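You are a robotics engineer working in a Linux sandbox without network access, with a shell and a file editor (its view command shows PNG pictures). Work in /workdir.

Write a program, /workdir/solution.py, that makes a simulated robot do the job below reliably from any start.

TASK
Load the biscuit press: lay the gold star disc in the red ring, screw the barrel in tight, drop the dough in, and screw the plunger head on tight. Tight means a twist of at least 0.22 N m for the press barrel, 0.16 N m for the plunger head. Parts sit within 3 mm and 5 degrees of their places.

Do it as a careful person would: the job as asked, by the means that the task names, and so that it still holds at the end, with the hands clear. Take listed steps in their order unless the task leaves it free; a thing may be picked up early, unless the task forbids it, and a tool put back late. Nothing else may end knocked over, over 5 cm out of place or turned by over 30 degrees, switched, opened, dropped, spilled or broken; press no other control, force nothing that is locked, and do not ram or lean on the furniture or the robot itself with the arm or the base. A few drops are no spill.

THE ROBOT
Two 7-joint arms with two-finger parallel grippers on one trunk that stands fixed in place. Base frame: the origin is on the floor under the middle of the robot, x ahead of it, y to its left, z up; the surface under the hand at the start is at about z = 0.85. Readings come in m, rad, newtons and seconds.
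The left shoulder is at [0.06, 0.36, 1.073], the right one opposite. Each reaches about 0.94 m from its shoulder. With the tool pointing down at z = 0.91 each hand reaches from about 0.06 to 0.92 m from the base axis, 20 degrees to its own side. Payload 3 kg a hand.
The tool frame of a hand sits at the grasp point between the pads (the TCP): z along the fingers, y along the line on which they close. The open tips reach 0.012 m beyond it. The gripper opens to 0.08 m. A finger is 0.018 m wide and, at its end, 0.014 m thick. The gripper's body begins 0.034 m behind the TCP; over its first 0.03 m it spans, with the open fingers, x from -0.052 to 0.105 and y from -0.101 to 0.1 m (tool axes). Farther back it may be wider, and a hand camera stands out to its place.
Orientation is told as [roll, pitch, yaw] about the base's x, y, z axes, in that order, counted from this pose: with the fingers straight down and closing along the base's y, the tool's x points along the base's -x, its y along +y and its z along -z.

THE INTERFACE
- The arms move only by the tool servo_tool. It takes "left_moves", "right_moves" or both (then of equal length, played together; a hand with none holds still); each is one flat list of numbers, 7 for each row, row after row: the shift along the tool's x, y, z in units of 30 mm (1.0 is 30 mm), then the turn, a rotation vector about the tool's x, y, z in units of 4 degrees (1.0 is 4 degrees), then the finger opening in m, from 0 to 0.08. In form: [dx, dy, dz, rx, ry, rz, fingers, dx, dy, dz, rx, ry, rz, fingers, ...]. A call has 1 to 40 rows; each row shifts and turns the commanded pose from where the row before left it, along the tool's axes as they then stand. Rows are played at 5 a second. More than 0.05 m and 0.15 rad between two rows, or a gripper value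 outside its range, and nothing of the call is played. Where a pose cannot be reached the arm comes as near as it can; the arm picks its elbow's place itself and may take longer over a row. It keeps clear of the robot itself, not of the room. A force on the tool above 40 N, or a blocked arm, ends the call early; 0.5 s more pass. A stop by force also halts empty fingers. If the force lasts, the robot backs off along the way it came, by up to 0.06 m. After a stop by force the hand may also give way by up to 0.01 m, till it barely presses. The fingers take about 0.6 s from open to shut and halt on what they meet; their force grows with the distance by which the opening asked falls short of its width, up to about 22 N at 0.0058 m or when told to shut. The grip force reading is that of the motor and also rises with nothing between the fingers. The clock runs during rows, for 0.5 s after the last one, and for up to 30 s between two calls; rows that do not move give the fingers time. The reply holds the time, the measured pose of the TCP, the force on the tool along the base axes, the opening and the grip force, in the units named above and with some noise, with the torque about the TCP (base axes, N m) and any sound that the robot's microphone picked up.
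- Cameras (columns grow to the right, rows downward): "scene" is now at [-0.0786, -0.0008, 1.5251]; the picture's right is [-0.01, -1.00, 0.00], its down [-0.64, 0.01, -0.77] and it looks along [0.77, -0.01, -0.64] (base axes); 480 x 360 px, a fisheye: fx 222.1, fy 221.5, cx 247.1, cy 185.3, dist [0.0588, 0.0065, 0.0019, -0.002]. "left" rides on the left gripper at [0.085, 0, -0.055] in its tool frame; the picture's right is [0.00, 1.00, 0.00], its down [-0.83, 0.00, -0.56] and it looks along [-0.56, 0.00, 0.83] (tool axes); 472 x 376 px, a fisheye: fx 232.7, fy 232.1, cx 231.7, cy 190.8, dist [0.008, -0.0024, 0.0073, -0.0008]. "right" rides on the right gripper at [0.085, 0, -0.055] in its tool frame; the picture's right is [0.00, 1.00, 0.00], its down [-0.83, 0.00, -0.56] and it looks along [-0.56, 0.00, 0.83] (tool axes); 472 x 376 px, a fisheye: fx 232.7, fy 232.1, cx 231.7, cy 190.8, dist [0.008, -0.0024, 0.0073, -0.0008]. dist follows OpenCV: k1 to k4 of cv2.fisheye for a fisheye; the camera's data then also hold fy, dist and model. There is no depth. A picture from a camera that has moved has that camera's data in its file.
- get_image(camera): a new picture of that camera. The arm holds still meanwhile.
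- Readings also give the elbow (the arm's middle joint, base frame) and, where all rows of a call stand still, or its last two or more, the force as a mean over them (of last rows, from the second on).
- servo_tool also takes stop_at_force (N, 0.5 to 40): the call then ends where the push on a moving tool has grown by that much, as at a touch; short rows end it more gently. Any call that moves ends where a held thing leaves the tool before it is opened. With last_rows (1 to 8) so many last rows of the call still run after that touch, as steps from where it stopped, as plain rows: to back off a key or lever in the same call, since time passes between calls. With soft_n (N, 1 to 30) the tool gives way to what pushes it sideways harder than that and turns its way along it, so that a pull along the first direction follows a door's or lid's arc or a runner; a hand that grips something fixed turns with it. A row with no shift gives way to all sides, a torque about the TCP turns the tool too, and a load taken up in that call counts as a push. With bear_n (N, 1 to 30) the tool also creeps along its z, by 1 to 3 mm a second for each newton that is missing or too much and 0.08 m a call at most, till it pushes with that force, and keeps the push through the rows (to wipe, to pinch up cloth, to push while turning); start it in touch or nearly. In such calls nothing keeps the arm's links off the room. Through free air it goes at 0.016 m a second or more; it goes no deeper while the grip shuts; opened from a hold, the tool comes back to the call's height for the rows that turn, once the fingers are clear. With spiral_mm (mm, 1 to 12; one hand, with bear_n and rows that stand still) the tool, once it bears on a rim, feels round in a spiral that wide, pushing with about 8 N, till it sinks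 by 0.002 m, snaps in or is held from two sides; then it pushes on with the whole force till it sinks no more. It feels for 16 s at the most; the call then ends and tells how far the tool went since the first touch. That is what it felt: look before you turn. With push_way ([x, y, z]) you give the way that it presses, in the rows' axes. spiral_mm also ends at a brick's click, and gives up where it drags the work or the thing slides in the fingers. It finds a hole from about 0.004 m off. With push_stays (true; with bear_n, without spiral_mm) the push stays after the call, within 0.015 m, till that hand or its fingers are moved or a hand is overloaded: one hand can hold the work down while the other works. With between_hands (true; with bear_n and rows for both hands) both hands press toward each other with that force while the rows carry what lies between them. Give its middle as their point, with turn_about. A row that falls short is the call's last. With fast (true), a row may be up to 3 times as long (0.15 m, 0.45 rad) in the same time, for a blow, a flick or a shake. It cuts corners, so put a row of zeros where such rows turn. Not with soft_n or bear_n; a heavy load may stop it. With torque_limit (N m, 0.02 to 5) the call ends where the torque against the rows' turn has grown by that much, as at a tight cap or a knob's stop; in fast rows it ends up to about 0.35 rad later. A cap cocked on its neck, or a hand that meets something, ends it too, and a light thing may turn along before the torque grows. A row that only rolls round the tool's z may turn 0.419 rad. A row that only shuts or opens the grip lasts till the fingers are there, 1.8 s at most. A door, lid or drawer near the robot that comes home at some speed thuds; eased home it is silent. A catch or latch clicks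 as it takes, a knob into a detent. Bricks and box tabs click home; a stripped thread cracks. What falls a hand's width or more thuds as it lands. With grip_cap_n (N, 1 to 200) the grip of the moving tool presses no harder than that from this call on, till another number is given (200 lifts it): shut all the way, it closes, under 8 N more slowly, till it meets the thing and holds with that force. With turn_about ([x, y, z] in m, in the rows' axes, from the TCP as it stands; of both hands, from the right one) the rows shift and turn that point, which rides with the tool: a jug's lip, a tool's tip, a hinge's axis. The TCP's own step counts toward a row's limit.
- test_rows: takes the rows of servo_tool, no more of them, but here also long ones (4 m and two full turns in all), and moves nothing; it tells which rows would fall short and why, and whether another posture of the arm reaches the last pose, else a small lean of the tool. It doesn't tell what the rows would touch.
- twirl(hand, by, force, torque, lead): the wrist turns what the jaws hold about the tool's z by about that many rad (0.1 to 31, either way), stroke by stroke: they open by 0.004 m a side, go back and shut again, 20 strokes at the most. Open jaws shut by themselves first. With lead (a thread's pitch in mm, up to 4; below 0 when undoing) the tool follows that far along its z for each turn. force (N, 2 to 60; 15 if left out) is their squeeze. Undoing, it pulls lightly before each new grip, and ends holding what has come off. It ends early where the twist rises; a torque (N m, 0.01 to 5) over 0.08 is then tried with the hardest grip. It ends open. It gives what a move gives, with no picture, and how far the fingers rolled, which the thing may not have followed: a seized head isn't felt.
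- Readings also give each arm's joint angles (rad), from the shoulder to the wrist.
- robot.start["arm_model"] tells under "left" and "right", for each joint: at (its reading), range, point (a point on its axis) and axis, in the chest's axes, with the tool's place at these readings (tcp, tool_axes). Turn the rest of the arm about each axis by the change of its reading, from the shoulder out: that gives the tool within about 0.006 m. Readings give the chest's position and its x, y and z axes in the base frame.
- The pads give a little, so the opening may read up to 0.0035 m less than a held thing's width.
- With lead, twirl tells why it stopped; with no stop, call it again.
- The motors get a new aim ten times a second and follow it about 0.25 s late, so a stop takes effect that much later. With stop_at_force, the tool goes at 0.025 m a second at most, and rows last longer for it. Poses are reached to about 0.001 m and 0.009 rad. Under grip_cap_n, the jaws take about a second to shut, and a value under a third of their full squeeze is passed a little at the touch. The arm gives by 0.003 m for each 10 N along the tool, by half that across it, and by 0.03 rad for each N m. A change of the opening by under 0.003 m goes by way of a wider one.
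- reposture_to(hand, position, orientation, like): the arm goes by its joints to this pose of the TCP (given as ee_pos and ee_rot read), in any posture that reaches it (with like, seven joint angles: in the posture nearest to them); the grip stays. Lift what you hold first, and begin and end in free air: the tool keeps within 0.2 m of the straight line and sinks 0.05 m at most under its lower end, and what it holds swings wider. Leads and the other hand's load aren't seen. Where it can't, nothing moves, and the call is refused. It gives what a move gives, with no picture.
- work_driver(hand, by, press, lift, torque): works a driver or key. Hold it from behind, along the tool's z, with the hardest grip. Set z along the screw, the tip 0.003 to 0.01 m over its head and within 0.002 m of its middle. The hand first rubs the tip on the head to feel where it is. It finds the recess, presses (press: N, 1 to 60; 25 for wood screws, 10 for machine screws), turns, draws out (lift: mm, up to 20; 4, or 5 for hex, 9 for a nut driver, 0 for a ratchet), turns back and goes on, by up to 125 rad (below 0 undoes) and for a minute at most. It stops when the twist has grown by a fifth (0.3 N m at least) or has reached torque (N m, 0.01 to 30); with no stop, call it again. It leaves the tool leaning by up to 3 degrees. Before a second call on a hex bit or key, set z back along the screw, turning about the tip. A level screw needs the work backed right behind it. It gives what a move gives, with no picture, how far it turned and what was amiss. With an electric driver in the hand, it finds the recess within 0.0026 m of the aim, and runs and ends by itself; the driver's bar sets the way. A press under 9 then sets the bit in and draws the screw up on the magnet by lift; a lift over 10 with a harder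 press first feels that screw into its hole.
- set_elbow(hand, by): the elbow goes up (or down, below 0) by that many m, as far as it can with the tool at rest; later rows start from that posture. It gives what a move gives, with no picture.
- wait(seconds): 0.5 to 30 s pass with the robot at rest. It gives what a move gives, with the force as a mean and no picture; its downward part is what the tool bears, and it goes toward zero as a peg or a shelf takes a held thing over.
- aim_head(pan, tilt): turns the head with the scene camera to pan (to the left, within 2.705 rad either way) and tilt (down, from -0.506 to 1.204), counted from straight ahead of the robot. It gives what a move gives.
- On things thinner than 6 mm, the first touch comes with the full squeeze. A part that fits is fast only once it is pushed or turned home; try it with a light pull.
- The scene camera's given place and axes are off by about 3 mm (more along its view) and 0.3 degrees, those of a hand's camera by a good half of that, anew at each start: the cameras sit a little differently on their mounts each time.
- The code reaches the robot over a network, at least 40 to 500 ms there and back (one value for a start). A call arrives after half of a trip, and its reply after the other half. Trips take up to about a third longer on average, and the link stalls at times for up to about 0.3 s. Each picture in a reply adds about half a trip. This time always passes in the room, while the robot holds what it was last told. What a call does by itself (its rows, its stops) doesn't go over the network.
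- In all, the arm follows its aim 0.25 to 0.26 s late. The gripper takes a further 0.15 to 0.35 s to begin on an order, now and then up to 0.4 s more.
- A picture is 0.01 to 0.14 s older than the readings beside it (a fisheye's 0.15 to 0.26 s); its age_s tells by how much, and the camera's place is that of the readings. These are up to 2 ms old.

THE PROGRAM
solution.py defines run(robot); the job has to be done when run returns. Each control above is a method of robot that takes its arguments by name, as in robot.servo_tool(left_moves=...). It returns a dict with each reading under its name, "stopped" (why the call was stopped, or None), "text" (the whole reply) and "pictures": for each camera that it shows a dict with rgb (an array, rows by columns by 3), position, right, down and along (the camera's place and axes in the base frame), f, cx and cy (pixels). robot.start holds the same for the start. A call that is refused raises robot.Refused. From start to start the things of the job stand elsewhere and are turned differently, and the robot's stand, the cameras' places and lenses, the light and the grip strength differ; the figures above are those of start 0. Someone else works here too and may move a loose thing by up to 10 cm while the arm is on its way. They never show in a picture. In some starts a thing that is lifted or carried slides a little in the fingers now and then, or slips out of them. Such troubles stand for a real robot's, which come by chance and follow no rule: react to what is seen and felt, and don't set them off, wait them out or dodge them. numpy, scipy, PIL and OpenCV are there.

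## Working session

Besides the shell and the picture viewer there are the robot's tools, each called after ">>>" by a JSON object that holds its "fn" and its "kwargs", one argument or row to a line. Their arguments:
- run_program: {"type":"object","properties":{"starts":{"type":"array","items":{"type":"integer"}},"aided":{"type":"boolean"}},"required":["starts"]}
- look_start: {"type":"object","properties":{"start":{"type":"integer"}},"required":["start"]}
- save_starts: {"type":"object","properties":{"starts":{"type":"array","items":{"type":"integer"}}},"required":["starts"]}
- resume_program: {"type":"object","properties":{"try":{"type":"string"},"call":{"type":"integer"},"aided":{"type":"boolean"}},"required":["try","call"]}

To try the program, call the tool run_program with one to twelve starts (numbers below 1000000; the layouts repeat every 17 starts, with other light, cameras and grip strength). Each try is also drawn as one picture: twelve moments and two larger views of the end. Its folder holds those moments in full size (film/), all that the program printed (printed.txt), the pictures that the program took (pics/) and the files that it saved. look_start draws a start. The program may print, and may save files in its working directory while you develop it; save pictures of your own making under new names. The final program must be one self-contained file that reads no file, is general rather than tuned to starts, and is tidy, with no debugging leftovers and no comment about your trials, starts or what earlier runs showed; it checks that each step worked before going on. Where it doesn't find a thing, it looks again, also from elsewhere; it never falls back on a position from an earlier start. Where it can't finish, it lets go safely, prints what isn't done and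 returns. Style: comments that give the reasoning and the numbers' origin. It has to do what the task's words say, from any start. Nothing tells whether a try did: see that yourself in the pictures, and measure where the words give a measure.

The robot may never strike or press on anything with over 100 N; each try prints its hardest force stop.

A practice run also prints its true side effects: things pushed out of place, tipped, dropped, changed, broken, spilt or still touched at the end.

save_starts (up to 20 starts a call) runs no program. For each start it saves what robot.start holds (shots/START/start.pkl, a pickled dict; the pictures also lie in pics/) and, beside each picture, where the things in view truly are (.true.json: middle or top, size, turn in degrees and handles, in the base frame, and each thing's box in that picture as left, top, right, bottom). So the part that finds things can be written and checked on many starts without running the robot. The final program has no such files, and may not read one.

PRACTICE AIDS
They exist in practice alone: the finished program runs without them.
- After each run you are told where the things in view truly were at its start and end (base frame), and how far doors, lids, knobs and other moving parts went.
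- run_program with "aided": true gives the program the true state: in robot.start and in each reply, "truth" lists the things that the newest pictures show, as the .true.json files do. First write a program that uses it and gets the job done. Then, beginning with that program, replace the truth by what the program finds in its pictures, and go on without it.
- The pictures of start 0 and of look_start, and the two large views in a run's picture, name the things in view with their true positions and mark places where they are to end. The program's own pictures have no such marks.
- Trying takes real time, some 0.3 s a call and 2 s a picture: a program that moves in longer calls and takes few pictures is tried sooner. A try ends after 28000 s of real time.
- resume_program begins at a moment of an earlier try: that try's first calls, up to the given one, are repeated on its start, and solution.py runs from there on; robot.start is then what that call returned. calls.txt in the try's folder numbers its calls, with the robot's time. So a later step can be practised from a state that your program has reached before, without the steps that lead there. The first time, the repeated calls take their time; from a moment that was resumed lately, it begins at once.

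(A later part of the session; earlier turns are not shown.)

```bash
cd /workdir; cat src/b_vision.py
```

```text
# ---------------------------------------------------------------------------------------------
# Pictures

class View:
    """A picture from a hand camera, with what is needed to find points of the room in it."""

    def __init__(self, picture, tool, opening, mount):
        """tool: the hand's frame; mount: the camera's true frame within its given one."""
        axes = np.column_stack([unit(np.array(picture[key])) for key in ("right", "down", "along")])
        self.given = frame(picture["position"], axes)
        self.camera = self.given @ mount
        self.focal = np.array([picture["f"], picture["fy"]])
        self.centre = np.array([picture["cx"], picture["cy"]])
        self.dist = picture["dist"]
        self.tool = tool
        # Each finger, a little stouter than it is: the pad, and the link out to the body.
        self.fingers = []
        for side in (-1, 1):
            pad, knuckle = side * (opening / 2 + 0.008), side * (opening / 2 + 0.022)
            self.fingers += tubes_at([Tube((0, pad, TIP), (0, pad, -0.012), 0.012, 0, None),
                                      Tube((0, pad, -0.005), (0, knuckle, -0.04), 0.013, 0, None)],
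                                     tool)
        # The gripper's grey body fills the bottom of every picture and so gives the colour
        # cast; the picture's median gives the exposure.
        rgb = cv2.GaussianBlur(picture["rgb"].astype(np.float32), (0, 0), 0.8)
        rows, columns = rgb.shape[:2]
        body = np.median(rgb[-12:-2, columns // 3:-columns // 3].reshape(-1, 3), axis=0) + 1
        rgb *= body[1] / body
        rgb /= np.median(rgb[:2 * rows // 3, columns // 5:-columns // 5, 1]) + 1
        red, green, blue = cv2.split(rgb)
        self.rgb = rgb
        self.channels = {GREY: (red + green + blue) / 3, RED: red - green, YELLOW: green - blue}
        self.hue = np.log((rgb[..., :2] + 0.045) / (rgb[..., 1:] + 0.045))

    @property
    def eye(self):
        return self.camera[:3, 3]

    def project(self, points):
        """Pixels of points of the room, by OpenCV's fisheye model."""
        local = (points - self.eye) @ self.camera[:3, :3]
        off_axis = np.hypot(local[..., 0], local[..., 1]) + 1e-12
        angle = np.arctan2(off_axis, local[..., 2])
        bent = angle * np.polyval([*self.dist[::-1], 1.0], angle ** 2)
        return self.centre + self.focal * local[..., :2] * (bent / off_axis)[..., None]

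    def shows(self, points, pixels):
        """Which points lie in the lens's image circle (1.02 rad) and clear of the hand's body."""
        rows, columns = self.rgb.shape[:2]
        inside = ((pixels > 4) & (pixels < [columns - 5, rows - 5])).all(axis=-1)
        inside &= np.linalg.norm((pixels - self.centre) / self.focal, axis=-1) < 1.02
        rays = (points - self.eye) @ self.tool[:3, :3]
        return inside & (rays[..., 2] > -0.40 * rays[..., 0])

    def likeness(self, colour):
        """A picture of how like a colour of COLOURS each pixel is, from 0 to 1."""
        hue, spread = COLOURS[colour]
        return np.exp(-0.5 * (((self.hue - hue) / spread) ** 4).sum(axis=-1)).astype(np.float32)


# log(red / green) and log(green / blue) of the parts, and how far these may stray: as far as the
# nearest other colours allow (the wooden stand, the orange disc, the olive floor).
COLOURS = {"red": ((0.85, 0.03), (0.45, 0.17)),
           "gold": ((0.24, 0.88), (0.14, 0.27)),
           "tan": ((0.125, 0.38), (0.06, 0.11)),
           "wood": ((0.40, 0.45), (0.22, 0.17))}


def sample(image, pixels):
    pixels = pixels.astype(np.float32)
    return cv2.remap(image, pixels[..., 0], pixels[..., 1], cv2.INTER_LINEAR,
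                     borderMode=cv2.BORDER_REPLICATE)


def hidden(points, eye, tubes, margin):
    """Which points lie behind the wall of one of the tubes, thickened by the margin."""
    behind = np.zeros(points.shape[:-1], bool)
    for tube in tubes:
        length = np.linalg.norm(tube.end - tube.start)
        axis = (tube.end - tube.start) / length
        offset, ray = points - tube.start, eye - points
        height, climb = offset @ axis, ray @ axis + 1e-12
        # The stretch of the ray between the tube's two ends, and its distances from the axis.
        first, last = np.clip(np.sort([(-margin - height) / climb,
                                       (length + margin - height) / climb], axis=0), 0, 1)
        offset, ray = offset - height[..., None] * axis, ray - climb[..., None] * axis
        nearest = np.clip(-(offset * ray).sum(-1) / ((ray * ray).sum(-1) + 1e-12), first, last)
        out = [np.linalg.norm(offset + t[..., None] * ray, axis=-1) for t in (nearest, first, last)]
        behind |= ((last > first) & (out[0] < tube.radius + margin)
                   & (np.maximum(out[1], out[2]) > tube.bore - margin))
    return behind


# ---------------------------------------------------------------------------------------------
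# Fitting parts to edges

Outline = namedtuple("Outline", "points tangents outwards channel")


def outlines(tube, eye):
    """The edges that a tube shows to an eye: its silhouette and, on the steel one, its bore."""
    length = np.linalg.norm(tube.end - tube.start)
    axis = (tube.end - tube.start) / length
    height = (eye - tube.start) @ axis
    aside = eye - tube.start - height * axis
    toward = unit(aside + 1e-9)
    across = np.cross(axis, toward)
    grazing = np.arccos(min(1.0, tube.radius / (np.linalg.norm(aside) + 1e-9)))
    angles = np.linspace(-np.pi, np.pi, int(2 * np.pi * tube.radius / 0.003), endpoint=False)
    radial = np.outer(np.cos(angles), toward) + np.outer(np.sin(angles), across)
    around = np.cross(axis, radial)
    pieces, found = [], []
    for centre, face_seen in ((tube.start, height < 0), (tube.end, height > length)):
        # An end's circle is silhouette where just one of its face and the wall is seen.
        edge = (np.abs(angles) < grazing) != face_seen
        pieces.append((centre + tube.radius * radial[edge], around[edge], radial[edge]))
        if face_seen and tube.channel == GREY and tube.bore:
            found.append(Outline(centre + tube.bore * radial, around, radial, GREY))
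    steps = np.arange(0.003, length - 0.002, 0.004)
    for angle in (-grazing, grazing) if grazing > 0 else ():
        out = np.cos(angle) * toward + np.sin(angle) * across
        line = tube.start + tube.radius * out + np.outer(steps, axis)
        pieces.append((line, np.tile(axis, (len(steps), 1)), np.tile(out, (len(steps), 1))))
    silhouette = [np.vstack(column) for column in zip(*pieces)]
    # Steel takes the colour of what it mirrors, so any change counts at its silhouette.
    return found + [Outline(*silhouette, None if tube.channel == GREY else tube.channel)]


def seek_edges(view, outline, reach):
    """Searches across an outline for the picture's edges, as far as reach (m) or 2 pixels.

    Gives for each point the edge's offset (pixels), its strength (1 is a clear edge), and the
    gradient of that offset for a shift of the point in the room.
    """
    points = outline.points
    pixels = view.project(points)
    slopes = np.stack([view.project(points + 1e-4 * e) - pixels for e in np.eye(3)], -1) / 1e-4
    along = np.einsum("nij,nj->ni", slopes, outline.tangents)
    normals = unit(along[:, ::-1] * [1, -1])
    gradients = np.einsum("ni,nij->nj", normals, slopes)
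    sign = np.where((gradients * outline.outwards).sum(-1) < 0, -1.0, 1.0)[:, None]
    normals, gradients = normals * sign, gradients * sign
    span = np.maximum(2.0, reach * np.linalg.norm(gradients, axis=1))[:, None]
    steps = 0.5 * np.arange(-int(2 * span.max()) - 3, int(2 * span.max()) + 4)
    spots = pixels[:, None] + steps[None, :, None] * normals[:, None]
    if outline.channel is None:
        line = sample(view.rgb, spots)
        rise = np.linalg.norm(line[:, 4:] - line[:, :-4], axis=-1) / np.sqrt(3)
    else:
        # Outwards a part's colour falls, while the barrel's dark bore gives way to its rim.
        line = sample(view.channels[outline.channel], spots)
        rise = (line[:, 4:] - line[:, :-4]) * (1 if outline.channel == GREY else -1)
    steps = steps[2:-2]
    peaks = (rise[:, 1:-1] >= rise[:, :-2]) & (rise[:, 1:-1] >= rise[:, 2:])
    nearness = np.clip(1.2 - (steps[1:-1] / span) ** 2, 0, 1)
    merit = peaks * np.sqrt(np.maximum(rise[:, 1:-1], 0)) * nearness
    best, rows = merit.argmax(axis=1) + 1, np.arange(len(points))
    before, top, after = (rise[rows, best + k] for k in (-1, 0, 1))
    offsets = steps[best] + 0.25 * (after - before) / np.maximum(2 * top - before - after, 1e-6)
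    strengths = np.where(merit.max(axis=1) > 0, top / 0.10, 0)
    return np.clip(offsets, -span[:, 0] - 1, span[:, 0] + 1), strengths, gradients


def measure(view, tubes, screens, reach):
    """Seeks every edge of the tubes that the view shows, with the screens standing in the way.

    Gives the points, their offsets, clearness (0 to 1), weights and gradients, and the share of
    the edges that is in sight.
    """
    columns, total = [(np.zeros((0, 3)), *np.zeros((3, 0)), np.zeros((0, 3)))], 0
    for tube in (tube for tube in tubes if tube.channel is not None):
        others = [other for other in tubes + screens + view.fingers if other is not tube]
        for outline in outlines(tube, view.eye):
            total += len(outline.points)
            seen = view.shows(outline.points, view.project(outline.points))
            seen &= ~hidden(outline.points, view.eye, others, 0.0007)
            if seen.any():
                outline = Outline(*(column[seen] for column in outline[:3]), outline.channel)
                offsets, strengths, gradients = seek_edges(view, outline, reach)
                weights = np.full(len(offsets), 0.25 if outline.channel is None else 1.0)
                columns.append((outline.points, offsets, np.clip(strengths, 0, 1) ** 2, weights,
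                                gradients))
    columns = [np.concatenate(column) for column in zip(*columns)]
    return *columns, len(columns[0]) / total


Fit = namedtuple("Fit", "shift support in_sight mount")


def fit(views, tubes, screens, about, spread, reach=0.008, mount_spread=np.zeros(6)):
    """Shifts and turns tubes as one body till their edges lie on those in the pictures.

    spread is how far they may be off, in m and rad along and about the axes of the frame about.
    With a mount_spread the camera's seat on the hand is solved for too. The support is the
    share of the edges in sight that the pictures confirm.
    """
    scale = np.r_[spread, mount_spread]
    cameras = [view.camera for view in views]
    solution = np.zeros(12)

    def motion(six):
        return frame(six[:3], turn(six[3:]))

    def levers(points, gradients, origin):
        torque = np.cross(points - origin[:3, 3], gradients)
        return np.hstack([gradients @ origin[:3, :3], torque @ origin[:3, :3]])

    for width in (reach, reach, reach / 2, 0.002, 0.001):
        moved = about @ motion(solution[:6])
        shift = moved @ np.linalg.inv(about)
        rows, in_sight = [], 0.0
        for view, camera in zip(views, cameras):
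            view.camera = camera @ motion(solution[6:])
            points, offsets, clear, weights, gradients, share = measure(
                view, tubes_at(tubes, shift), screens, width)
            jacobian = np.hstack([levers(points, gradients, moved),
                                  -levers(points, gradients, view.camera)])
            rows.append((jacobian, offsets, clear, weights, np.linalg.norm(gradients, axis=1)))
            in_sight = max(in_sight, share)
            view.camera = camera
        jacobian, offsets, clear, weights, pixels_per_m = map(np.concatenate, zip(*rows))
        # Reweighted least squares, in units of the spreads. Edges are good to about a pixel.
        wanted, jacobian = offsets + jacobian @ solution, jacobian * scale
        misses, tolerance = offsets, np.maximum(0.8, 0.4 * width * pixels_per_m)
        for _ in range(5):
            trust = clear * weights / (1 + (misses / tolerance) ** 2)
            scaled = np.linalg.solve((jacobian.T * trust) @ jacobian + np.eye(12),
                                     (jacobian.T * trust) @ wanted)
            misses = wanted - jacobian @ scaled
        solution = scaled * scale
    confirmed = clear * (np.abs(misses) < np.maximum(1.0, 0.001 * pixels_per_m))
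    return Fit(about @ motion(solution[:6]) @ np.linalg.inv(about),
               confirmed @ weights / (weights.sum() + 1e-9), in_sight, motion(solution[6:]))


# ---------------------------------------------------------------------------------------------
# Searching the table

CELL = 0.002
GRID = np.stack(np.meshgrid(np.arange(0.34, 1.0, CELL), np.arange(-0.56, 0.56, CELL),
                            indexing="ij"), axis=-1)
HEADINGS = np.radians(np.arange(0, 360, 7.5))


def band(inner, outer):
    return lambda x, y: (inner <= np.hypot(x, y)) & (np.hypot(x, y) <= outer)


def bar(centre, length, width):
    return lambda x, y: (np.abs(x - centre) <= length / 2) & (np.abs(y) <= width / 2)


# Level slices through a part, standing and fallen: height, shape and weight. The part's colour
# must fill those of positive weight and be missing from the others.
COLOUR = {"ring": "red", "head": "red", "dough": "tan", "disc": "gold"}
STANDING_SLICES = {
    "ring": [(0.026, band(0.028, 0.033), 0.6), (0.008, band(0.025, 0.032), 0.4),
             (0.027, band(0.037, 0.043), -0.5)],
    "head": [(0.018, band(0.010, 0.030), 0.5), (0.099, band(0, 0.006), 0.5),
             (0.018, band(0.037, 0.043), -0.3)],
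    "dough": [(0.066, band(0, 0.018), 0.6), (0.015, band(0, 0.018), 0.4),
              (0.070, band(0.025, 0.031), -0.8)],
    "disc": [(0.003, band(0.014, 0.025), 1.0), (0.003, band(0.030, 0.036), -0.8)],
}
FALLEN_SLICES = {
    "head": [(0.008, bar(0.044, 0.008, 0.054), 0.5), (0.060, bar(-0.033, 0.010, 0.032), 0.5),
             (0.010, bar(0.016, 0.024, 0.060), -0.3)],
    "dough": [(0.021, bar(0, 0.062, 0.034), 1.0)],
}


def cells_at(z):
    return np.dstack([GRID, np.full(GRID.shape[:2], z)])


def overhead(view, image, z):
    """An image laid out on GRID at the height z, and which cells of it the view shows."""
    points = cells_at(z)
    pixels = view.project(points)
    return sample(image, pixels), view.shows(points, pixels)


def mean_over(layer, shape, yaw=0.0):
    """For each cell, a layer's mean over a shape round it, turned by the yaw."""
    x, y = CELL * np.mgrid[-35:36, -35:36]
    kernel = shape(x * np.cos(yaw) + y * np.sin(yaw), y * np.cos(yaw) - x * np.sin(yaw))
    return cv2.filter2D(layer.astype(np.float32), -1, kernel / kernel.sum())


def colour_scores(view, name, slices, foot, yaws):
    """For each yaw and cell, how well the part's colour fits the slices (about 1 at best)."""
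    likeness, scores = view.likeness(COLOUR[name]), 0.0
    for height, shape, weight in slices:
        layer, shown = overhead(view, likeness, foot + height)
        layer = np.where(shown, layer, weight < 0)
        scores += weight * np.stack([mean_over(layer, shape, yaw) for yaw in yaws])
    return scores


def standing_barrel_score(view, foot):
    """The barrel is grey on grey: only its rim stands out, lighter than the bore all round."""
    layer, shown = overhead(view, view.channels[GREY], foot + HEIGHT["barrel"])
    score = 0.0
    for angle in HEADINGS[::2]:
        way = np.array([np.cos(angle), np.sin(angle)]) / CELL
        bore, rim, beyond = (np.roll(layer, np.round(-radius * way).astype(int), (0, 1))
                             for radius in (0.0215, 0.0265, 0.032))
        score += (np.clip((rim - bore) / 0.12, -1, 1)
                  + 0.5 * np.clip((rim - beyond) / 0.12, -0.3, 1)) / 36
    return score * (mean_over(shown, band(0, 0.032)) > 0.99)


def fallen_barrel_score(view, yaw):
    """A fallen barrel shows edges along both sides and across both ends, but few in between."""
    radius, length, grey = RADIUS["barrel"], HEIGHT["barrel"], view.channels[GREY]
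    axis = np.array([np.cos(yaw), np.sin(yaw), 0.0])
    middles = cells_at(TABLE_Z + radius)[::2, ::2]

    def edge(outwards, across):
        points = middles + radius * outwards
        before, after = (view.project(points + step * across) for step in (-0.003, 0.003))
        contrast = np.minimum(np.abs(sample(grey, before) - sample(grey, after)) / 0.15, 1)
        return cv2.resize(contrast * view.shows(points, before), GRID.shape[1::-1])

    side = unit(np.cross(axis, view.eye - middles))
    sides = np.sqrt(edge(side, side) * edge(-side, side))
    hoops = np.mean([edge(turn(angle * axis) @ UP, axis) for angle in (-0.9, 0, 0.9)], axis=0)
    foot, top = (mean_over(hoops, bar(end * length / 2, 0.004, 0.004), yaw) for end in (-1, 1))
    return (0.8 * mean_over(sides, bar(0, length, 0.004), yaw) + 0.5 * np.sqrt(np.abs(foot * top))
            - 0.8 * mean_over(hoops, bar(0, 0.7 * length, 0.004), yaw))


def upside_down(views, place):
    """Whether the barrel's ends are swapped: its lower half is plain, and its upper one banded."""
    banding = 0.0
    for view in views:
        facing = heading(transform(np.linalg.inv(place), view.eye))
        rim = circle("barrel", facing + np.linspace(-0.9, 0.9, 25))
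        wall = transform(place, rim + np.linspace(0.015, 0.095, 41)[:, None, None] * UP)
        pixels = view.project(wall)
        grey = sample(view.channels[GREY], pixels)
        change = (np.abs(grey[2:] - grey[:-2]) * view.shows(wall, pixels)[1:-1]).mean(axis=1)
        banding += change[20:].sum() - change[:19].sum()
    return banding < 0


def peaks(scores):
    """Where the scores of the views peak: the four best as (score, yaw's index, xy).

    A part scores 0.75 or more in its two best views, and most other things stay under 0.6.
    """
    by_yaw = np.sort(scores, axis=0)[-2:].mean(axis=0)
    score = by_yaw.max(axis=0)
    cells = np.argwhere((score == ndimage.maximum_filter(score, size=15)) & (score > 0.6))
    return sorted(((score[i, j], by_yaw[:, i, j].argmax(), GRID[i, j]) for i, j in cells),
                  key=lambda peak: -peak[0])[:4]


def standing_guesses(views, name, feet):
    """Places where a part may stand at one of these heights, each with its score."""
    for foot in feet:
        scores = [[standing_barrel_score(view, foot)] if name == "barrel" else
                  colour_scores(view, name, STANDING_SLICES[name], foot, [0.0]) for view in views]
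        for score, _, xy in peaks(scores):
            yaw = 0.0
            if name == "head":
                yaw = bar_heading(views, "red", np.r_[xy, foot + 0.099],
                                  np.arange(0.008, 0.028, 0.004), [0])
            yield score, standing(xy, foot, yaw)


def fallen_guesses(views, name):
    """Places where a part may lie, each with its score. Only the head's ends differ in outline."""
    yaws = HEADINGS[::2] if name == "head" else HEADINGS[HEADINGS < np.pi]
    scores = [[fallen_barrel_score(view, yaw) for yaw in yaws] if name == "barrel" else
              colour_scores(view, name, FALLEN_SLICES[name], TABLE_Z, yaws) for view in views]
    for score, index, xy in peaks(scores):
        yield score, lying(name, xy, yaws[index])


def bar_heading(views, colour, point, lengths, widths):
    """The heading along which a bar of a colour runs through a point."""
    headings = np.radians(np.arange(0, 180, 3))
    along, across = (v.ravel() for v in np.meshgrid(np.r_[lengths, -lengths], widths))
    offsets = np.column_stack([along, across, 0 * along])
    points = np.stack([transform(standing(point, point[2], yaw), offsets) for yaw in headings])
    votes = sum(sample(view.likeness(colour), view.project(points)).mean(axis=1) for view in views)
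    return headings[ndimage.gaussian_filter1d(votes, 1.5, mode="wrap").argmax()]


def free_table(views, tubes):
    """For each cell, the distance to the table's edge or to anything on it but the tubes.

    Bare steel is smooth and colourless. Its gleams lie elsewhere in each view, so a cell counts
    as taken only where half of the views that show it agree.
    """
    taken = shown_by = 0
    table = cells_at(TABLE_Z)[::2, ::2]
    for view in views:
        grey = np.log(view.channels[GREY] + 0.3)
        edges = np.hypot(cv2.Sobel(grey, -1, 1, 0), cv2.Sobel(grey, -1, 0, 1)) / 8 > 0.022
        busy, shown = overhead(view, (edges | (view.hue[..., 1] > 0.12)).astype(np.float32), TABLE_Z)
        covered = hidden(table, view.eye, tubes + view.fingers, 0.008)
        shown &= ~covered.repeat(2, 0).repeat(2, 1)[:shown.shape[0], :shown.shape[1]]
        taken += shown & ndimage.binary_dilation(shown & (busy > 0.5), iterations=2)
        shown_by += shown
    free = 2 * taken < shown_by
    for tube in tubes:
        free |= distance_aside(GRID, tube) < 0.014
    # Specks under 3 cm across are stains or shadows; smooth islands are the insides of things.
    blobs, _ = ndimage.label(~free)
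    free |= np.bincount(blobs.ravel())[blobs] < 250
    islands, _ = ndimage.label(free)
    free = islands == np.bincount(islands[free]).argmax()
    return CELL * ndimage.distance_transform_edt(np.pad(free, 1))[1:-1, 1:-1]
```

```bash
cd /workdir; cat src/b2_scene.py src/c_motion.py
```

```text
# ---------------------------------------------------------------------------------------------
# What is known of the table

class Scene:
    """Where the parts are, as far as the pictures have told."""

    def __init__(self):
        self.places = {}        # the parts that are in the open
        self.inside = set()     # the disc and the dough, once they are in the press
        self.other_discs = []
        self.free = None

    def tubes(self, names):
        return [tube for name in names for tube in tubes_at(SHAPES[name], self.places[name])]

    def tubes_except(self, names):
        return self.tubes(name for name in self.places if name not in names) + self.other_discs

    def on_press(self, name):
        """Whether a part is in or on its base. Side by side they would be 4 cm apart or more."""
        if name in self.inside:
            return True
        if name not in self.places or BASE[name] not in self.places:
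            return False
        return np.linalg.norm((self.places[name] - self.places[BASE[name]])[:2, 3]) < 0.015

    def press(self):
        return ["ring"] + [name for name in HOME if self.on_press(name)]

    def line_up(self, name, xy, foot, turned=0.0):
        """Notes where a part on the press now is, and with it the parts under it."""
        self.places[name] = standing(xy, foot, heading(self.places[name][:, 0]) + turned)
        if name != "ring":
            self.line_up(BASE[name], xy, HOME.get(BASE[name], TABLE_Z))

    def follow(self, view, names):
        """Brings the place of parts that stand together up to date; tells if they are there.

        What stands on the table can only have slid; anything else may be higher, lower or aslant.
        """
        place = self.places[names[0]]
        loose = abs(place[2, 3] - TABLE_Z) > 1e-6 or names == ["disc"]
        spread = [0.005, 0.005, 0.003 * loose, 0.03 * loose, 0.03 * loose,
                  0.1 * ("head" in names or fallen(place))]
        found = fit([view], self.tubes(names), self.tubes_except(names), frame(place[:3, 3]), spread)
        # A fallen barrel shows no light rim, and its sides mirror the table.
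        if found.support < (0.3 if fallen(place) else 0.45) or found.in_sight < 0.1:
            return False
        for name in names:
            self.places[name] = found.shift @ self.places[name]
        return True

    def gone(self, view):
        """The tall parts and the ring that should be in plain sight, and aren't."""
        missing = []
        for name in set(self.places) - {"disc"}:
            found = fit([view], self.tubes([name]), self.tubes_except([name]), self.places[name],
                        [0.003, 0.003, 0, 0, 0, 0])
            if found.in_sight > 0.5 and found.support < 0.3:
                missing.append(name)
        return missing

    def star_is_covered(self, view):
        """From straight above, the star's hole shows the grey table, unless dough lies on it."""
        across = np.linspace(-0.002, 0.002, 5)
        hole = np.array([[(x, y, 0) for x in across] for y in across]) + self.places["barrel"][:3, 3]
        return np.median(sample(view.hue, view.project(hole))[..., 1]) > 0.25

    def room_at(self, points):
        """How far points are from the nearest clutter or the table's edge, seen from above."""
        cells = (points[:, :2] - GRID[0, 0]) / CELL
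        return ndimage.map_coordinates(self.free, cells.T, order=0)

    def best_guess(self, views, name, guesses):
        """The guess that the edges bear out best, as its merit (1 at best) and the fitted place."""
        merits = [(0.0, None)]
        for score, place in guesses:
            if name != "disc" and any(np.linalg.norm((other - place)[:2, 3]) < 0.03
                                      for other in self.places.values()):
                continue
            aslant = 0.05 * (name == "disc" or fallen(place))
            spread = [0.006, 0.006, 0.004, aslant, aslant, 0.2 * (name == "head" or fallen(place))]
            found = fit(views, tubes_at(SHAPES[name], place), self.tubes(self.places),
                        frame(middle(name, place)), spread)
            merits.append((score * found.support, found.shift @ place))
        return max(merits, key=lambda pair: pair[0])

    def search(self, views, name, feet):
        """Notes where a part stands at about one of these heights, or else where it lies.

        A part's merit is mostly above 0.5, and that of anything else under 0.22.
        """
        merit, place = self.best_guess(views, name, standing_guesses(views, name, feet))
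        if merit < 0.5 and name in LYING:
            merit, place = max((merit, place), self.best_guess(views, name, fallen_guesses(views, name)),
                               key=lambda pair: pair[0])
        if merit < 0.25:
            return
        if abs(place[2, 3] - TABLE_Z) < 0.004 and name != "disc":
            place[2, 3] = TABLE_Z
        if name == "barrel" and fallen(place) and upside_down(views, place):
            place = place @ frame(HEIGHT[name] * UP, np.diag([1, -1, -1]))
        self.places[name] = place

    def survey(self, views):
        """Finds all parts afresh, from the top of the press down; gives those that are missing."""
        places = self.places = {}

        def lifted(name):
            return name in places and not fallen(places[name]) and places[name][2, 3] > HOME[name] - 0.004

        self.search(views, "head", [TABLE_Z, HOME["head"] + 0.005])
        if lifted("head"):
            places["barrel"] = standing(places["head"][:2, 3], HOME["barrel"])
        else:
            self.search(views, "barrel", [TABLE_Z, HOME["barrel"] + 0.005])
        if lifted("barrel"):
            places["ring"] = standing(places["barrel"][:2, 3])
            self.inside.add("disc")
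        else:
            self.inside.clear()
            self.search(views, "ring", [TABLE_Z])
            self.search(views, "disc", [POST_TOP, LEDGE, TABLE_Z])
        if "dough" not in self.inside:
            self.search(views, "dough", [TABLE_Z])
        if "disc" in places and abs(places["disc"][2, 3] - POST_TOP) < 0.005 and not self.on_press("disc"):
            post = places["disc"][:3, 3]
            yaw = bar_heading(views, "wood", post - 0.01 * UP, np.arange(0.03, 0.1, 0.005),
                              np.arange(-0.028, 0.03, 0.008))
            stand = standing(post, POST_TOP, yaw)
            self.other_discs = [tube for side in (-1, 1) for tube in
                                tubes_at(SHAPES["disc"], stand @ frame([side * DISC_SPACING, 0, 0]))]
        self.free = free_table(views, self.tubes(set(places) - {"disc"}))
        return [name for name in SHAPES if name not in places and name not in self.inside]


# ---------------------------------------------------------------------------------------------
# Moving an arm

class Arm:
    """One arm with its gripper and camera.

    Moves count from the measured pose, so each one also takes out what the one before missed.
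    """

    def __init__(self, robot, side, readings):
        self.robot, self.side, self.readings = robot, side, readings
        self.sign = 1 if side == "left" else -1
        self.shoulder = np.add(readings["chest position"], [0.06, 0.36 * self.sign, 0])
        self.parking = make_pose((0.45, 0.40 * self.sign), 1.17, 0.0)
        self.jaws = OPEN
        self.mount = None       # the camera's true seat, once it has been measured

    def read(self, name):
        return np.array(self.readings[f"{self.side}_{name}"])

    @property
    def pose(self):
        """With the fingers down, the last joint's angle is about the yaw less the bearing."""
        pose = np.r_[self.read("ee_pos"), self.read("ee_rot")]
        rough = self.bearing(pose) + self.sign * self.read("joint angles")[6]
        pose[5] = rough + wrap(pose[5] - rough)
        return pose

    @property
    def tool(self):
        return tool_frame(self.pose)

    def bearing(self, point):
        return heading(point[:2] - self.shoulder[:2])

    def yaw_range(self, point):
        """The yaws that the wrist allows over a point, 0.3 rad short of its last joint's ends."""
        return np.sort(self.bearing(point) + self.sign * np.array([-3.3, 1.8]))

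    def slack(self, pose):
        """How much farther the arm could stretch at a pose, with a centimetre kept in hand.

        By the arm's model the wrist lies 0.21 m behind the TCP and 0.088 m off the tool's axis,
        and at most 0.717 m from the shoulder.
        """
        x, y, z = transform(np.linalg.inv(tool_frame(pose)), self.shoulder)
        return 0.707 - np.hypot(np.hypot(x, y) - 0.088, z + 0.21)

    def within_reach(self, pose):
        """The pose, drawn in towards the shoulder if it lies too far out."""
        inwards = np.r_[unit(self.shoulder[:2] - pose[:2]), 0, 0, 0, 0]
        return pose + inwards * 1.2 * max(0.0, 0.005 - self.slack(pose))

    def move(self, *poses, step=0.04, swing=0.13, rest=2, **options):
        """Goes straight from pose to pose, then rests; tells why it was stopped, if it was.

        step and swing are a row's length in m and rad. Two rows of rest outlast both the arm's
        lag and a picture's age.
        """
        path = [self.pose]
        for goal in poses:
            change = goal - path[-1]
            count = max(np.linalg.norm(change[:3]) / step, np.linalg.norm(change[3:]) / swing)
            path += list(np.linspace(path[-1], goal, int(np.ceil(count)) + 1)[1:])
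        frames = [tool_frame(pose) for pose in path + path[-1:] * rest]
        rows = []
        for here, there in zip(frames, frames[1:]):
            shift = np.linalg.inv(here) @ there
            twist = Rotation.from_matrix(shift[:3, :3]).as_rotvec()
            rows.append([*shift[:3, 3] / 0.03, *twist / np.radians(4), self.jaws])
        for first in range(0, len(rows), 40):
            moves = {f"{self.side}_moves": np.ravel(rows[first:first + 40]).tolist()}
            self.readings.update(self.robot.servo_tool(**moves, **options))
            if self.readings["stopped"]:
                return self.readings["stopped"]
        return None

    def go(self, *poses, **options):
        """A move that has to run to its end and arrive."""
        stopped = self.move(*poses, **options)
        if stopped or np.linalg.norm((self.pose - poses[-1])[:3]) > 0.02:
            raise Trouble(f"the {self.side} hand didn't get there ({stopped or 'fell short'})")

    def settle(self, pose, within):
        """Goes to a pose nearby, again and again till the arm's sag is taken out."""
        for _ in range(4):
            error = np.abs(self.pose - pose)
            if np.hypot(*error[:2]) < within and error[2] < 0.002 and error[3:].max() < 0.02:
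                break
            self.go(pose, step=0.015, rest=1)

    def feel_down(self, pose, force=3.0):
        """Lowers the hand slowly towards a pose; tells whether something stopped it."""
        return self.move(pose, step=0.004, stop_at_force=force) is not None

    def twist(self, angle, press, swing, limit):
        """Turns the hand clockwise while it bears down; tells whether the twist rose to the limit."""
        stopped = self.move(self.pose - [0, 0, 0, 0, 0, angle], swing=swing, rest=0, bear_n=press,
                            torque_limit=limit)
        return "torque grew" in (stopped or "")

    def set_jaws(self, opening):
        self.jaws = opening
        self.move(rest=1)

    def look(self):
        picture = self.robot.get_image(camera=self.side)["pictures"][self.side]
        mount = np.eye(4) if self.mount is None else self.mount
        return View(picture, self.tool, self.read("gripper_width"), mount)


# ---------------------------------------------------------------------------------------------
# Keeping the hand clear of things

def hand_points(opening):
    """Points on the hand's underside, in the tool's axes: the fingers' twelve first."""
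    fingers = [(x, side * (opening / 2 + out), z) for x in (-0.009, 0.009) for side in (-1, 1)
               for out, z in ((0, TIP), (0.016, TIP), (0.025, -0.02))]
    body = [(x, y, -PALM) for x in (-0.03, 0.03) for y in np.linspace(-0.104, 0.104, 11)]
    wrist = [(-0.055, y, z) for y in (-0.03, 0, 0.03) for z in (-0.044, -0.08, -0.12)]
    camera = [(x, y, -0.049) for x in (0.05, 0.07, 0.09, 0.111) for y in (-0.022, 0, 0.022)]
    # The arm's last joints may stand out to any side.
    joints = [(0.14 * np.cos(angle), 0.14 * np.sin(angle), -0.21) for angle in HEADINGS[::3]]
    return np.array(fingers + body + wrist + camera + joints)


def clearance(points, tubes):
    """The room left to points that come straight down to their places among the tubes.

    Heights are known better than places, so room above a thing counts double.
    """
    gaps = [np.maximum(distance_aside(points, tube), 2 * (points[:, 2] - top_of(tube))).min()
            for tube in tubes]
    return min(gaps + [2 * (points[12:, 2].min() - TABLE_Z)])


def pose_holding(grip, foot, yaw):
    """The hand's pose that holds a part upright, with its foot at a point.

    grip is the part's place in the tool's frame.
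    """
    x, y, z = DOWN @ grip[:3, 2]
    pose = np.array([0, 0, 0, np.arctan2(y, z), -np.arcsin(x), yaw])
    pose[:3] = foot - transform(tool_frame(pose), grip[:3, 3])
    return pose
```

```bash
cd /workdir; sed -n 1,300p src/d_job.py
```

```text
# ---------------------------------------------------------------------------------------------
# Choosing grasps

TRAVEL_Z = 1.03     # the fingertips pass 3 cm over a barrel that stands in the ring

# How far below a part's top the TCP takes it, and what the jaws then read. The ring and the disc
# are held by the fingers' ends, which have to stay above the table and the disc stand.
DEPTH = {"ring": -0.002, "disc": -0.0015, "barrel": 0.022, "dough": 0.016, "head": 0.006}
WIDTH = {"ring": 0.065, "disc": 0.0535, "barrel": 0.055, "dough": 0.041, "head": 0.013}

ROD_DEPTH, ROD_WIDTH = 0.034, 0.007     # a fallen head is taken by its rod, clear of the handle


def aimed(name, place, pose, depth=None):
    """The pose, turned and moved onto the part, with the palm off its rim and the tips off the table."""
    pose = pose.copy()
    if name == "head" and not fallen(place):
        pose[5] += wrap(heading(place[:, 0]) - pose[5], np.pi)      # across the handle
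    elif tilt(place) > 0.12:
        pose[5] += wrap(heading(place[:, 2]) - pose[5], np.pi)      # across the part's axis
    if depth is None:
        lean = np.arccos(np.clip(-tool_frame(pose)[:, 2] @ place[:, 2], -1, 1))
        depth = min(DEPTH[name], (PALM - 0.006 - RADIUS[name] * np.sin(lean)) / np.cos(lean))
    pose[:3] = transform(place, (0, 0, HEIGHT[name] - depth))
    tips = transform(tool_frame(pose), hand_points(OPEN)[:12])
    pose[2] += max(0.0, TABLE_Z + 0.0005 - tips[:, 2].min())
    return pose


def mark(arm, scene, pose, tubes, high=TRAVEL_Z):
    """How safe it is to come down to a pose from the height high.

    The mark is the room round the open hand in m, of which 2 cm are plenty; it falls below 0 where
    the hand doesn't fit or the arm doesn't reach. Hanging low over clutter costs a little.
    """
    low, top = arm.yaw_range(pose)
    if not low <= pose[5] <= top:
        return -1.0
    points = transform(tool_frame(pose), hand_points(OPEN))
    slack = min(arm.slack(pose), arm.slack(raised(pose, max(high, pose[2]))))
    over_clutter = np.maximum(CLUTTER_TOP - points[:, 2], 0) @ (scene.room_at(points) < 0.005)
    return (min(clearance(points, tubes), 0.02, 0.01 + 2 * slack)
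            - 0.006 * over_clutter - 0.0005 * abs(pose[5] - arm.bearing(pose)))


def best(options):
    """Of tuples that begin with a mark, the one with the highest."""
    return max(options, key=lambda option: option[0])


def yaws_at(arm, point):
    return np.arange(*arm.yaw_range(point), np.radians(10))


def plan_delivery(arm, scene, name, grip, foot):
    """The mark and the pose with which a held part is best set down with its foot at a point."""
    tubes = scene.tubes_except([name, *scene.press()])
    poses = [pose_holding(grip, foot, yaw) for yaw in yaws_at(arm, foot)]
    return best((mark(arm, scene, pose, tubes, pose[2] + 0.025), pose) for pose in poses)


def plan_grasp(arms, scene, name, foot):
    """The hand and the grasp that serve best both to take a part and to deliver it.

    The hand leans only where that gains it room or reach. It may roll round the head's handle.
    A disc on the table is too thin for the corner of a leaning finger.
    """
    place, others, options = scene.places[name], scene.tubes_except([name]), []
    leans = [(0, 0), (0, 0.25), (0, -0.25), (0, 0.5)] + [(0.3, 0), (-0.3, 0)] * (name == "head")
    if name == "disc" and place[2, 3] < TABLE_Z + 0.004:
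        leans = leans[:1]
    for arm, lean in product(arms, leans):
        poses = [aimed(name, place, np.r_[0, 0, 0, lean, yaw]) for yaw in yaws_at(arm, place[:, 3])]
        high = max(TRAVEL_Z, poses[0][2] + foot[2] - place[2, 3] + 0.025)
        taking, pose = best((mark(arm, scene, pose, others, high), pose) for pose in poses)
        giving, _ = plan_delivery(arm, scene, name, np.linalg.inv(tool_frame(pose)) @ place, foot)
        if min(taking, giving) >= 0:
            preference = 0.02 * arm.slack(pose) - 0.016 * np.hypot(*lean)
            options.append((min(taking, giving) + preference, arm, pose))
    if not options:
        raise Trouble(f"no hand can get at the {name} and deliver it")
    return best(options)[1:]


def side_grasp(arm, name, place, depth, pitch, backwards=False):
    """A grasp of a fallen part, with the camera towards its foot or, backwards, towards its top."""
    low = arm.yaw_range(place[:, 3])[0]
    yaw = low + (heading(place[:, 2]) + np.pi * backwards - low) % (2 * np.pi)
    return aimed(name, place, np.r_[0, 0, 0, 0, -pitch if backwards else pitch, yaw], depth)


def stand_up_poses(arm, name, place):
    """The depth and the two poses that stand a fallen part up where it lies.

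    The hand takes it leaning 45 degrees over its top, and sets it down leaning as far the other
    way; more would bring the wrist or the camera onto the table. That leaves the head 17 degrees
    short of upright, from where it tips onto its cap.
    """
    depth = {"barrel": 0.012, "dough": 0.016, "head": ROD_DEPTH}[name]
    taking = side_grasp(arm, name, place, depth, np.pi / 4)
    short = tilt(place) - np.pi / 2
    z = TABLE_Z + (HEIGHT[name] - depth) * np.cos(short) + RADIUS[name] * abs(np.sin(short))
    return depth, taking, make_pose(taking, z, taking[5], -np.pi / 4)


def plan_stand_up(arms, scene, name):
    """The hand that is to stand a fallen part up, and the place where the part has to lie for it."""
    now, others, options = scene.places[name], scene.tubes_except([name]), []
    spots = GRID[::20, ::20][scene.free[::20, ::20] > 0.06]
    for arm in arms:
        ways = product(spots, arm.sign * np.array([0, -np.pi / 2]))
        for place in [now] + [lying(name, xy, arm.bearing(xy) + way) for xy, way in ways]:
            _, taking, giving = stand_up_poses(arm, name, place)
            ends = np.array([place[:3, 3], taking[:3]])
            room = min(distance_aside(ends, tube).min() for tube in others) - 0.05
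            effort = 0.003 * (place is not now) + 0.01 * np.linalg.norm((place - now)[:3, 3])
            options.append((min(room, mark(arm, scene, taking, others), mark(arm, scene, giving, others))
                            - effort, arm, place))
    return best(options)[1:]


def plan_shift(arms, scene, name, goal):
    """The hand, the depth and the two poses that lay a fallen part in another place."""
    now, others, options = scene.places[name], scene.tubes_except([name]), []
    depths = [ROD_DEPTH] if name == "head" else HEIGHT[name] * np.array([0.5, 0.35, 0.65, 0.2, 0.8])
    for arm, depth, backwards in product(arms, depths, (False, True)):
        poses = [side_grasp(arm, name, place, depth, tilt(place) - np.pi / 2, backwards)
                 for place in (now, goal)]
        options.append((min(mark(arm, scene, pose, others) for pose in poses), arm, depth, *poses))
    if best(options)[0] < -0.005:
        raise Trouble(f"no hand can get at the fallen {name}")
    return best(options)[1:]


def passing_height(start, goal, points, tubes):
    """The lowest height of the TCP at which points of the tool pass 2 cm over all on the way."""
    path = np.stack([transform(tool_frame(raised(pose, 0)), points)
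                     for pose in np.linspace(start, goal, 40)]).reshape(-1, 3)
    z = CLUTTER_TOP + 0.01 - path[:, 2].min()
    for tube in tubes:
        near = path[distance_aside(path, tube) < 0.025]
        z = max(z, top_of(tube) + 0.02 - near[:, 2].min(initial=1.0))
    return z


def work_spot(arms, scene):
    """Where the press is to stand: where the ring is, if that will do, else in the best place.

    Both hands have to reach the handle of the finished press, which they do within 0.74 m of
    their shoulders. The ring needs bare table under it, and the open fingers need 0.07 m round
    it to turn in.
    """
    room = np.minimum(scene.free - 0.045, 0.02)
    for arm in arms:
        room = np.minimum(room, 0.74 - np.linalg.norm(GRID - arm.shoulder[:2], axis=-1))
    for tube in scene.tubes(set(scene.places) - {"ring", "disc"}):
        room = np.minimum(room, distance_aside(GRID, tube) - 0.07)
    away = np.linalg.norm(GRID - scene.places["ring"][:2, 3], axis=-1)
    if room.flat[away.argmin()] >= min(0.0, room.max() - 0.005):
        return None
    return GRID.reshape(-1, 2)[(room - 0.02 * away).argmax()]


# ---------------------------------------------------------------------------------------------
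# The job

# How each thread is worked. The table holds the ring with 0.0105 N m for each newton that the
# hand bears down with, and then lets it slip. So the light press runs the thread in and cannot
# harm it, and the firm press sets the final twist, a third above the one that is asked for.
Thread = namedtuple("Thread", "depth light firm asked")
THREADS = {"barrel": Thread(0.029, 12, 28, 0.22), "head": Thread(0.006, 10, 22, 0.16)}

PATIENCE = 12       # troubles after which the job is given up

# Where a hand looks from, as x and y to its own side: first the two usual places, then others.
LOOKOUTS = [[(0.58, 0.09), (0.58, 0.27)], [(0.48, 0.16), (0.70, 0.20), (0.60, 0.42)]]


class Held:
    """A part in a hand.

    grip is its place in the tool's frame, and seen is where pictures show it. The two differ by
    up to a millimetre along the line of sight, but by the same in every picture. That is found
    out while the part still stands at a known height, so that even a small slide shows later.
    """

    def __init__(self, arm, name, place):
        self.arm, self.name = arm, name
        self.taken_at, self.width = arm.pose, arm.read("gripper_width")
        self.grip = self.seen = np.linalg.inv(arm.tool) @ place

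    def is_there(self):
        return abs(self.arm.read("gripper_width") - self.width) < 0.004

    def place(self):
        return self.arm.tool @ self.grip

    def pose_at(self, foot):
        return pose_holding(self.grip, foot, self.arm.pose[5])


class Job:
    def __init__(self, robot):
        readings = dict(robot.start)
        self.arms = [Arm(robot, side, readings) for side in HANDS]
        self.mishaps = (Trouble, robot.Refused)
        self.scene = Scene()
        self.held = None
        self.tight = set()
        self.retrying = False   # whether this step has already led to a fresh survey

    # Getting about

    def travel(self, arm, goal):
        """Takes an empty hand up, over everything, and to a pose in free air."""
        start = arm.pose
        z = max(TRAVEL_Z, passing_height(start, goal, hand_points(OPEN), self.scene.tubes_except([])))
        arm.go(raised(start, max(z, start[2])), raised(goal, max(z, goal[2])), goal)

    def park(self, arm):
        if np.linalg.norm((arm.pose - arm.parking)[:3]) > 0.03:
            self.travel(arm, arm.parking)

    def make_way_for(self, arm):
        for other in self.arms:
            if other is not arm:
                self.park(other)

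    # Looking

    def survey(self):
        views = []
        for lookouts in LOOKOUTS:
            for arm in self.arms:
                self.make_way_for(arm)
                for x, y in lookouts:
                    self.travel(arm, make_pose((x, arm.sign * y), 1.15, 0.0))
                    views.append(arm.look())
            missing = self.scene.survey(views)
            if "dough" in missing and self.scene.on_press("barrel") and self.dough_is_in():
                missing.remove("dough")
            if not missing:
                self.tight &= set(self.scene.press())
                return
        raise Trouble(f"the {' and the '.join(missing)} can't be found")

    def nearest_arm(self, name):
        above = np.r_[self.scene.places[name][:2, 3], TRAVEL_Z, 0, 0, 0]
        return max(self.arms, key=lambda arm: arm.slack(above))

    def dough_is_in(self, arm=None):
        """Looks straight down the barrel. The camera rides 0.085 m to the side of the TCP."""
        arm, xy = arm or self.nearest_arm("barrel"), self.scene.places["barrel"][:2, 3]
        yaw = arm.bearing(xy) - arm.sign * 2.0
        self.make_way_for(arm)
        self.travel(arm, make_pose(xy + 0.085 * np.array([np.cos(yaw), np.sin(yaw)]), TRAVEL_Z, yaw))
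        view = arm.look()
        self.follow(view, self.scene.press())
        if self.scene.star_is_covered(view):
            self.scene.inside.add("dough")
        return "dough" in self.scene.inside

    def follow(self, view, names):
        if not self.scene.follow(view, names):
            raise Trouble(f"the {names[-1]} isn't where it was")

    def calibrate(self, arm):
        """Measures how the camera sits on the hand, by looking at the ring from three sides.

        A wrong seat shifts the ring another way in each view, so the two can be told apart.
        """
        self.make_way_for(arm)
        scene, views = self.scene, []
        place = scene.places["ring"]
        for yaw in arm.bearing(place[:, 3]) + arm.sign * np.array([1.5, -0.6, -2.7]):
            self.travel(arm, arm.within_reach(make_pose(place[:2, 3], TRAVEL_Z, yaw)))
            views.append(arm.look())
        found = fit(views, scene.tubes(["ring"]), scene.tubes_except(["ring"]), place,
                    [0.01, 0.01, 0, 0, 0, 0], mount_spread=[0.002, 0.002, 0.003, 0.003, 0.003, 0.003])
        if found.support < 0.75:
            raise Trouble("the ring isn't where it was")
        arm.mount = found.mount
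        scene.places["ring"] = found.shift @ place

    def fit_held(self, view, loose=True):
        """Where the view shows the held part in the tool's frame.

        The pads fix it across the jaws. Till it is loose, its support fixes its height and tilt.
        """
        name, place = self.held.name, view.tool @ self.held.seen
        spread = [0.004, 0.001, 0.005 * loose, 0.04 * loose, 0.06 * loose, 0.03 * (name == "head")]
        found = fit([view], tubes_at(SHAPES[name], place), self.scene.tubes_except([name]),
                    view.tool, spread)
        if loose and found.support < 0.45:
            raise Trouble(f"the {name} doesn't sit in the hand as it should")
        return np.linalg.inv(view.tool) @ found.shift @ place

    def look_at_held(self):
```

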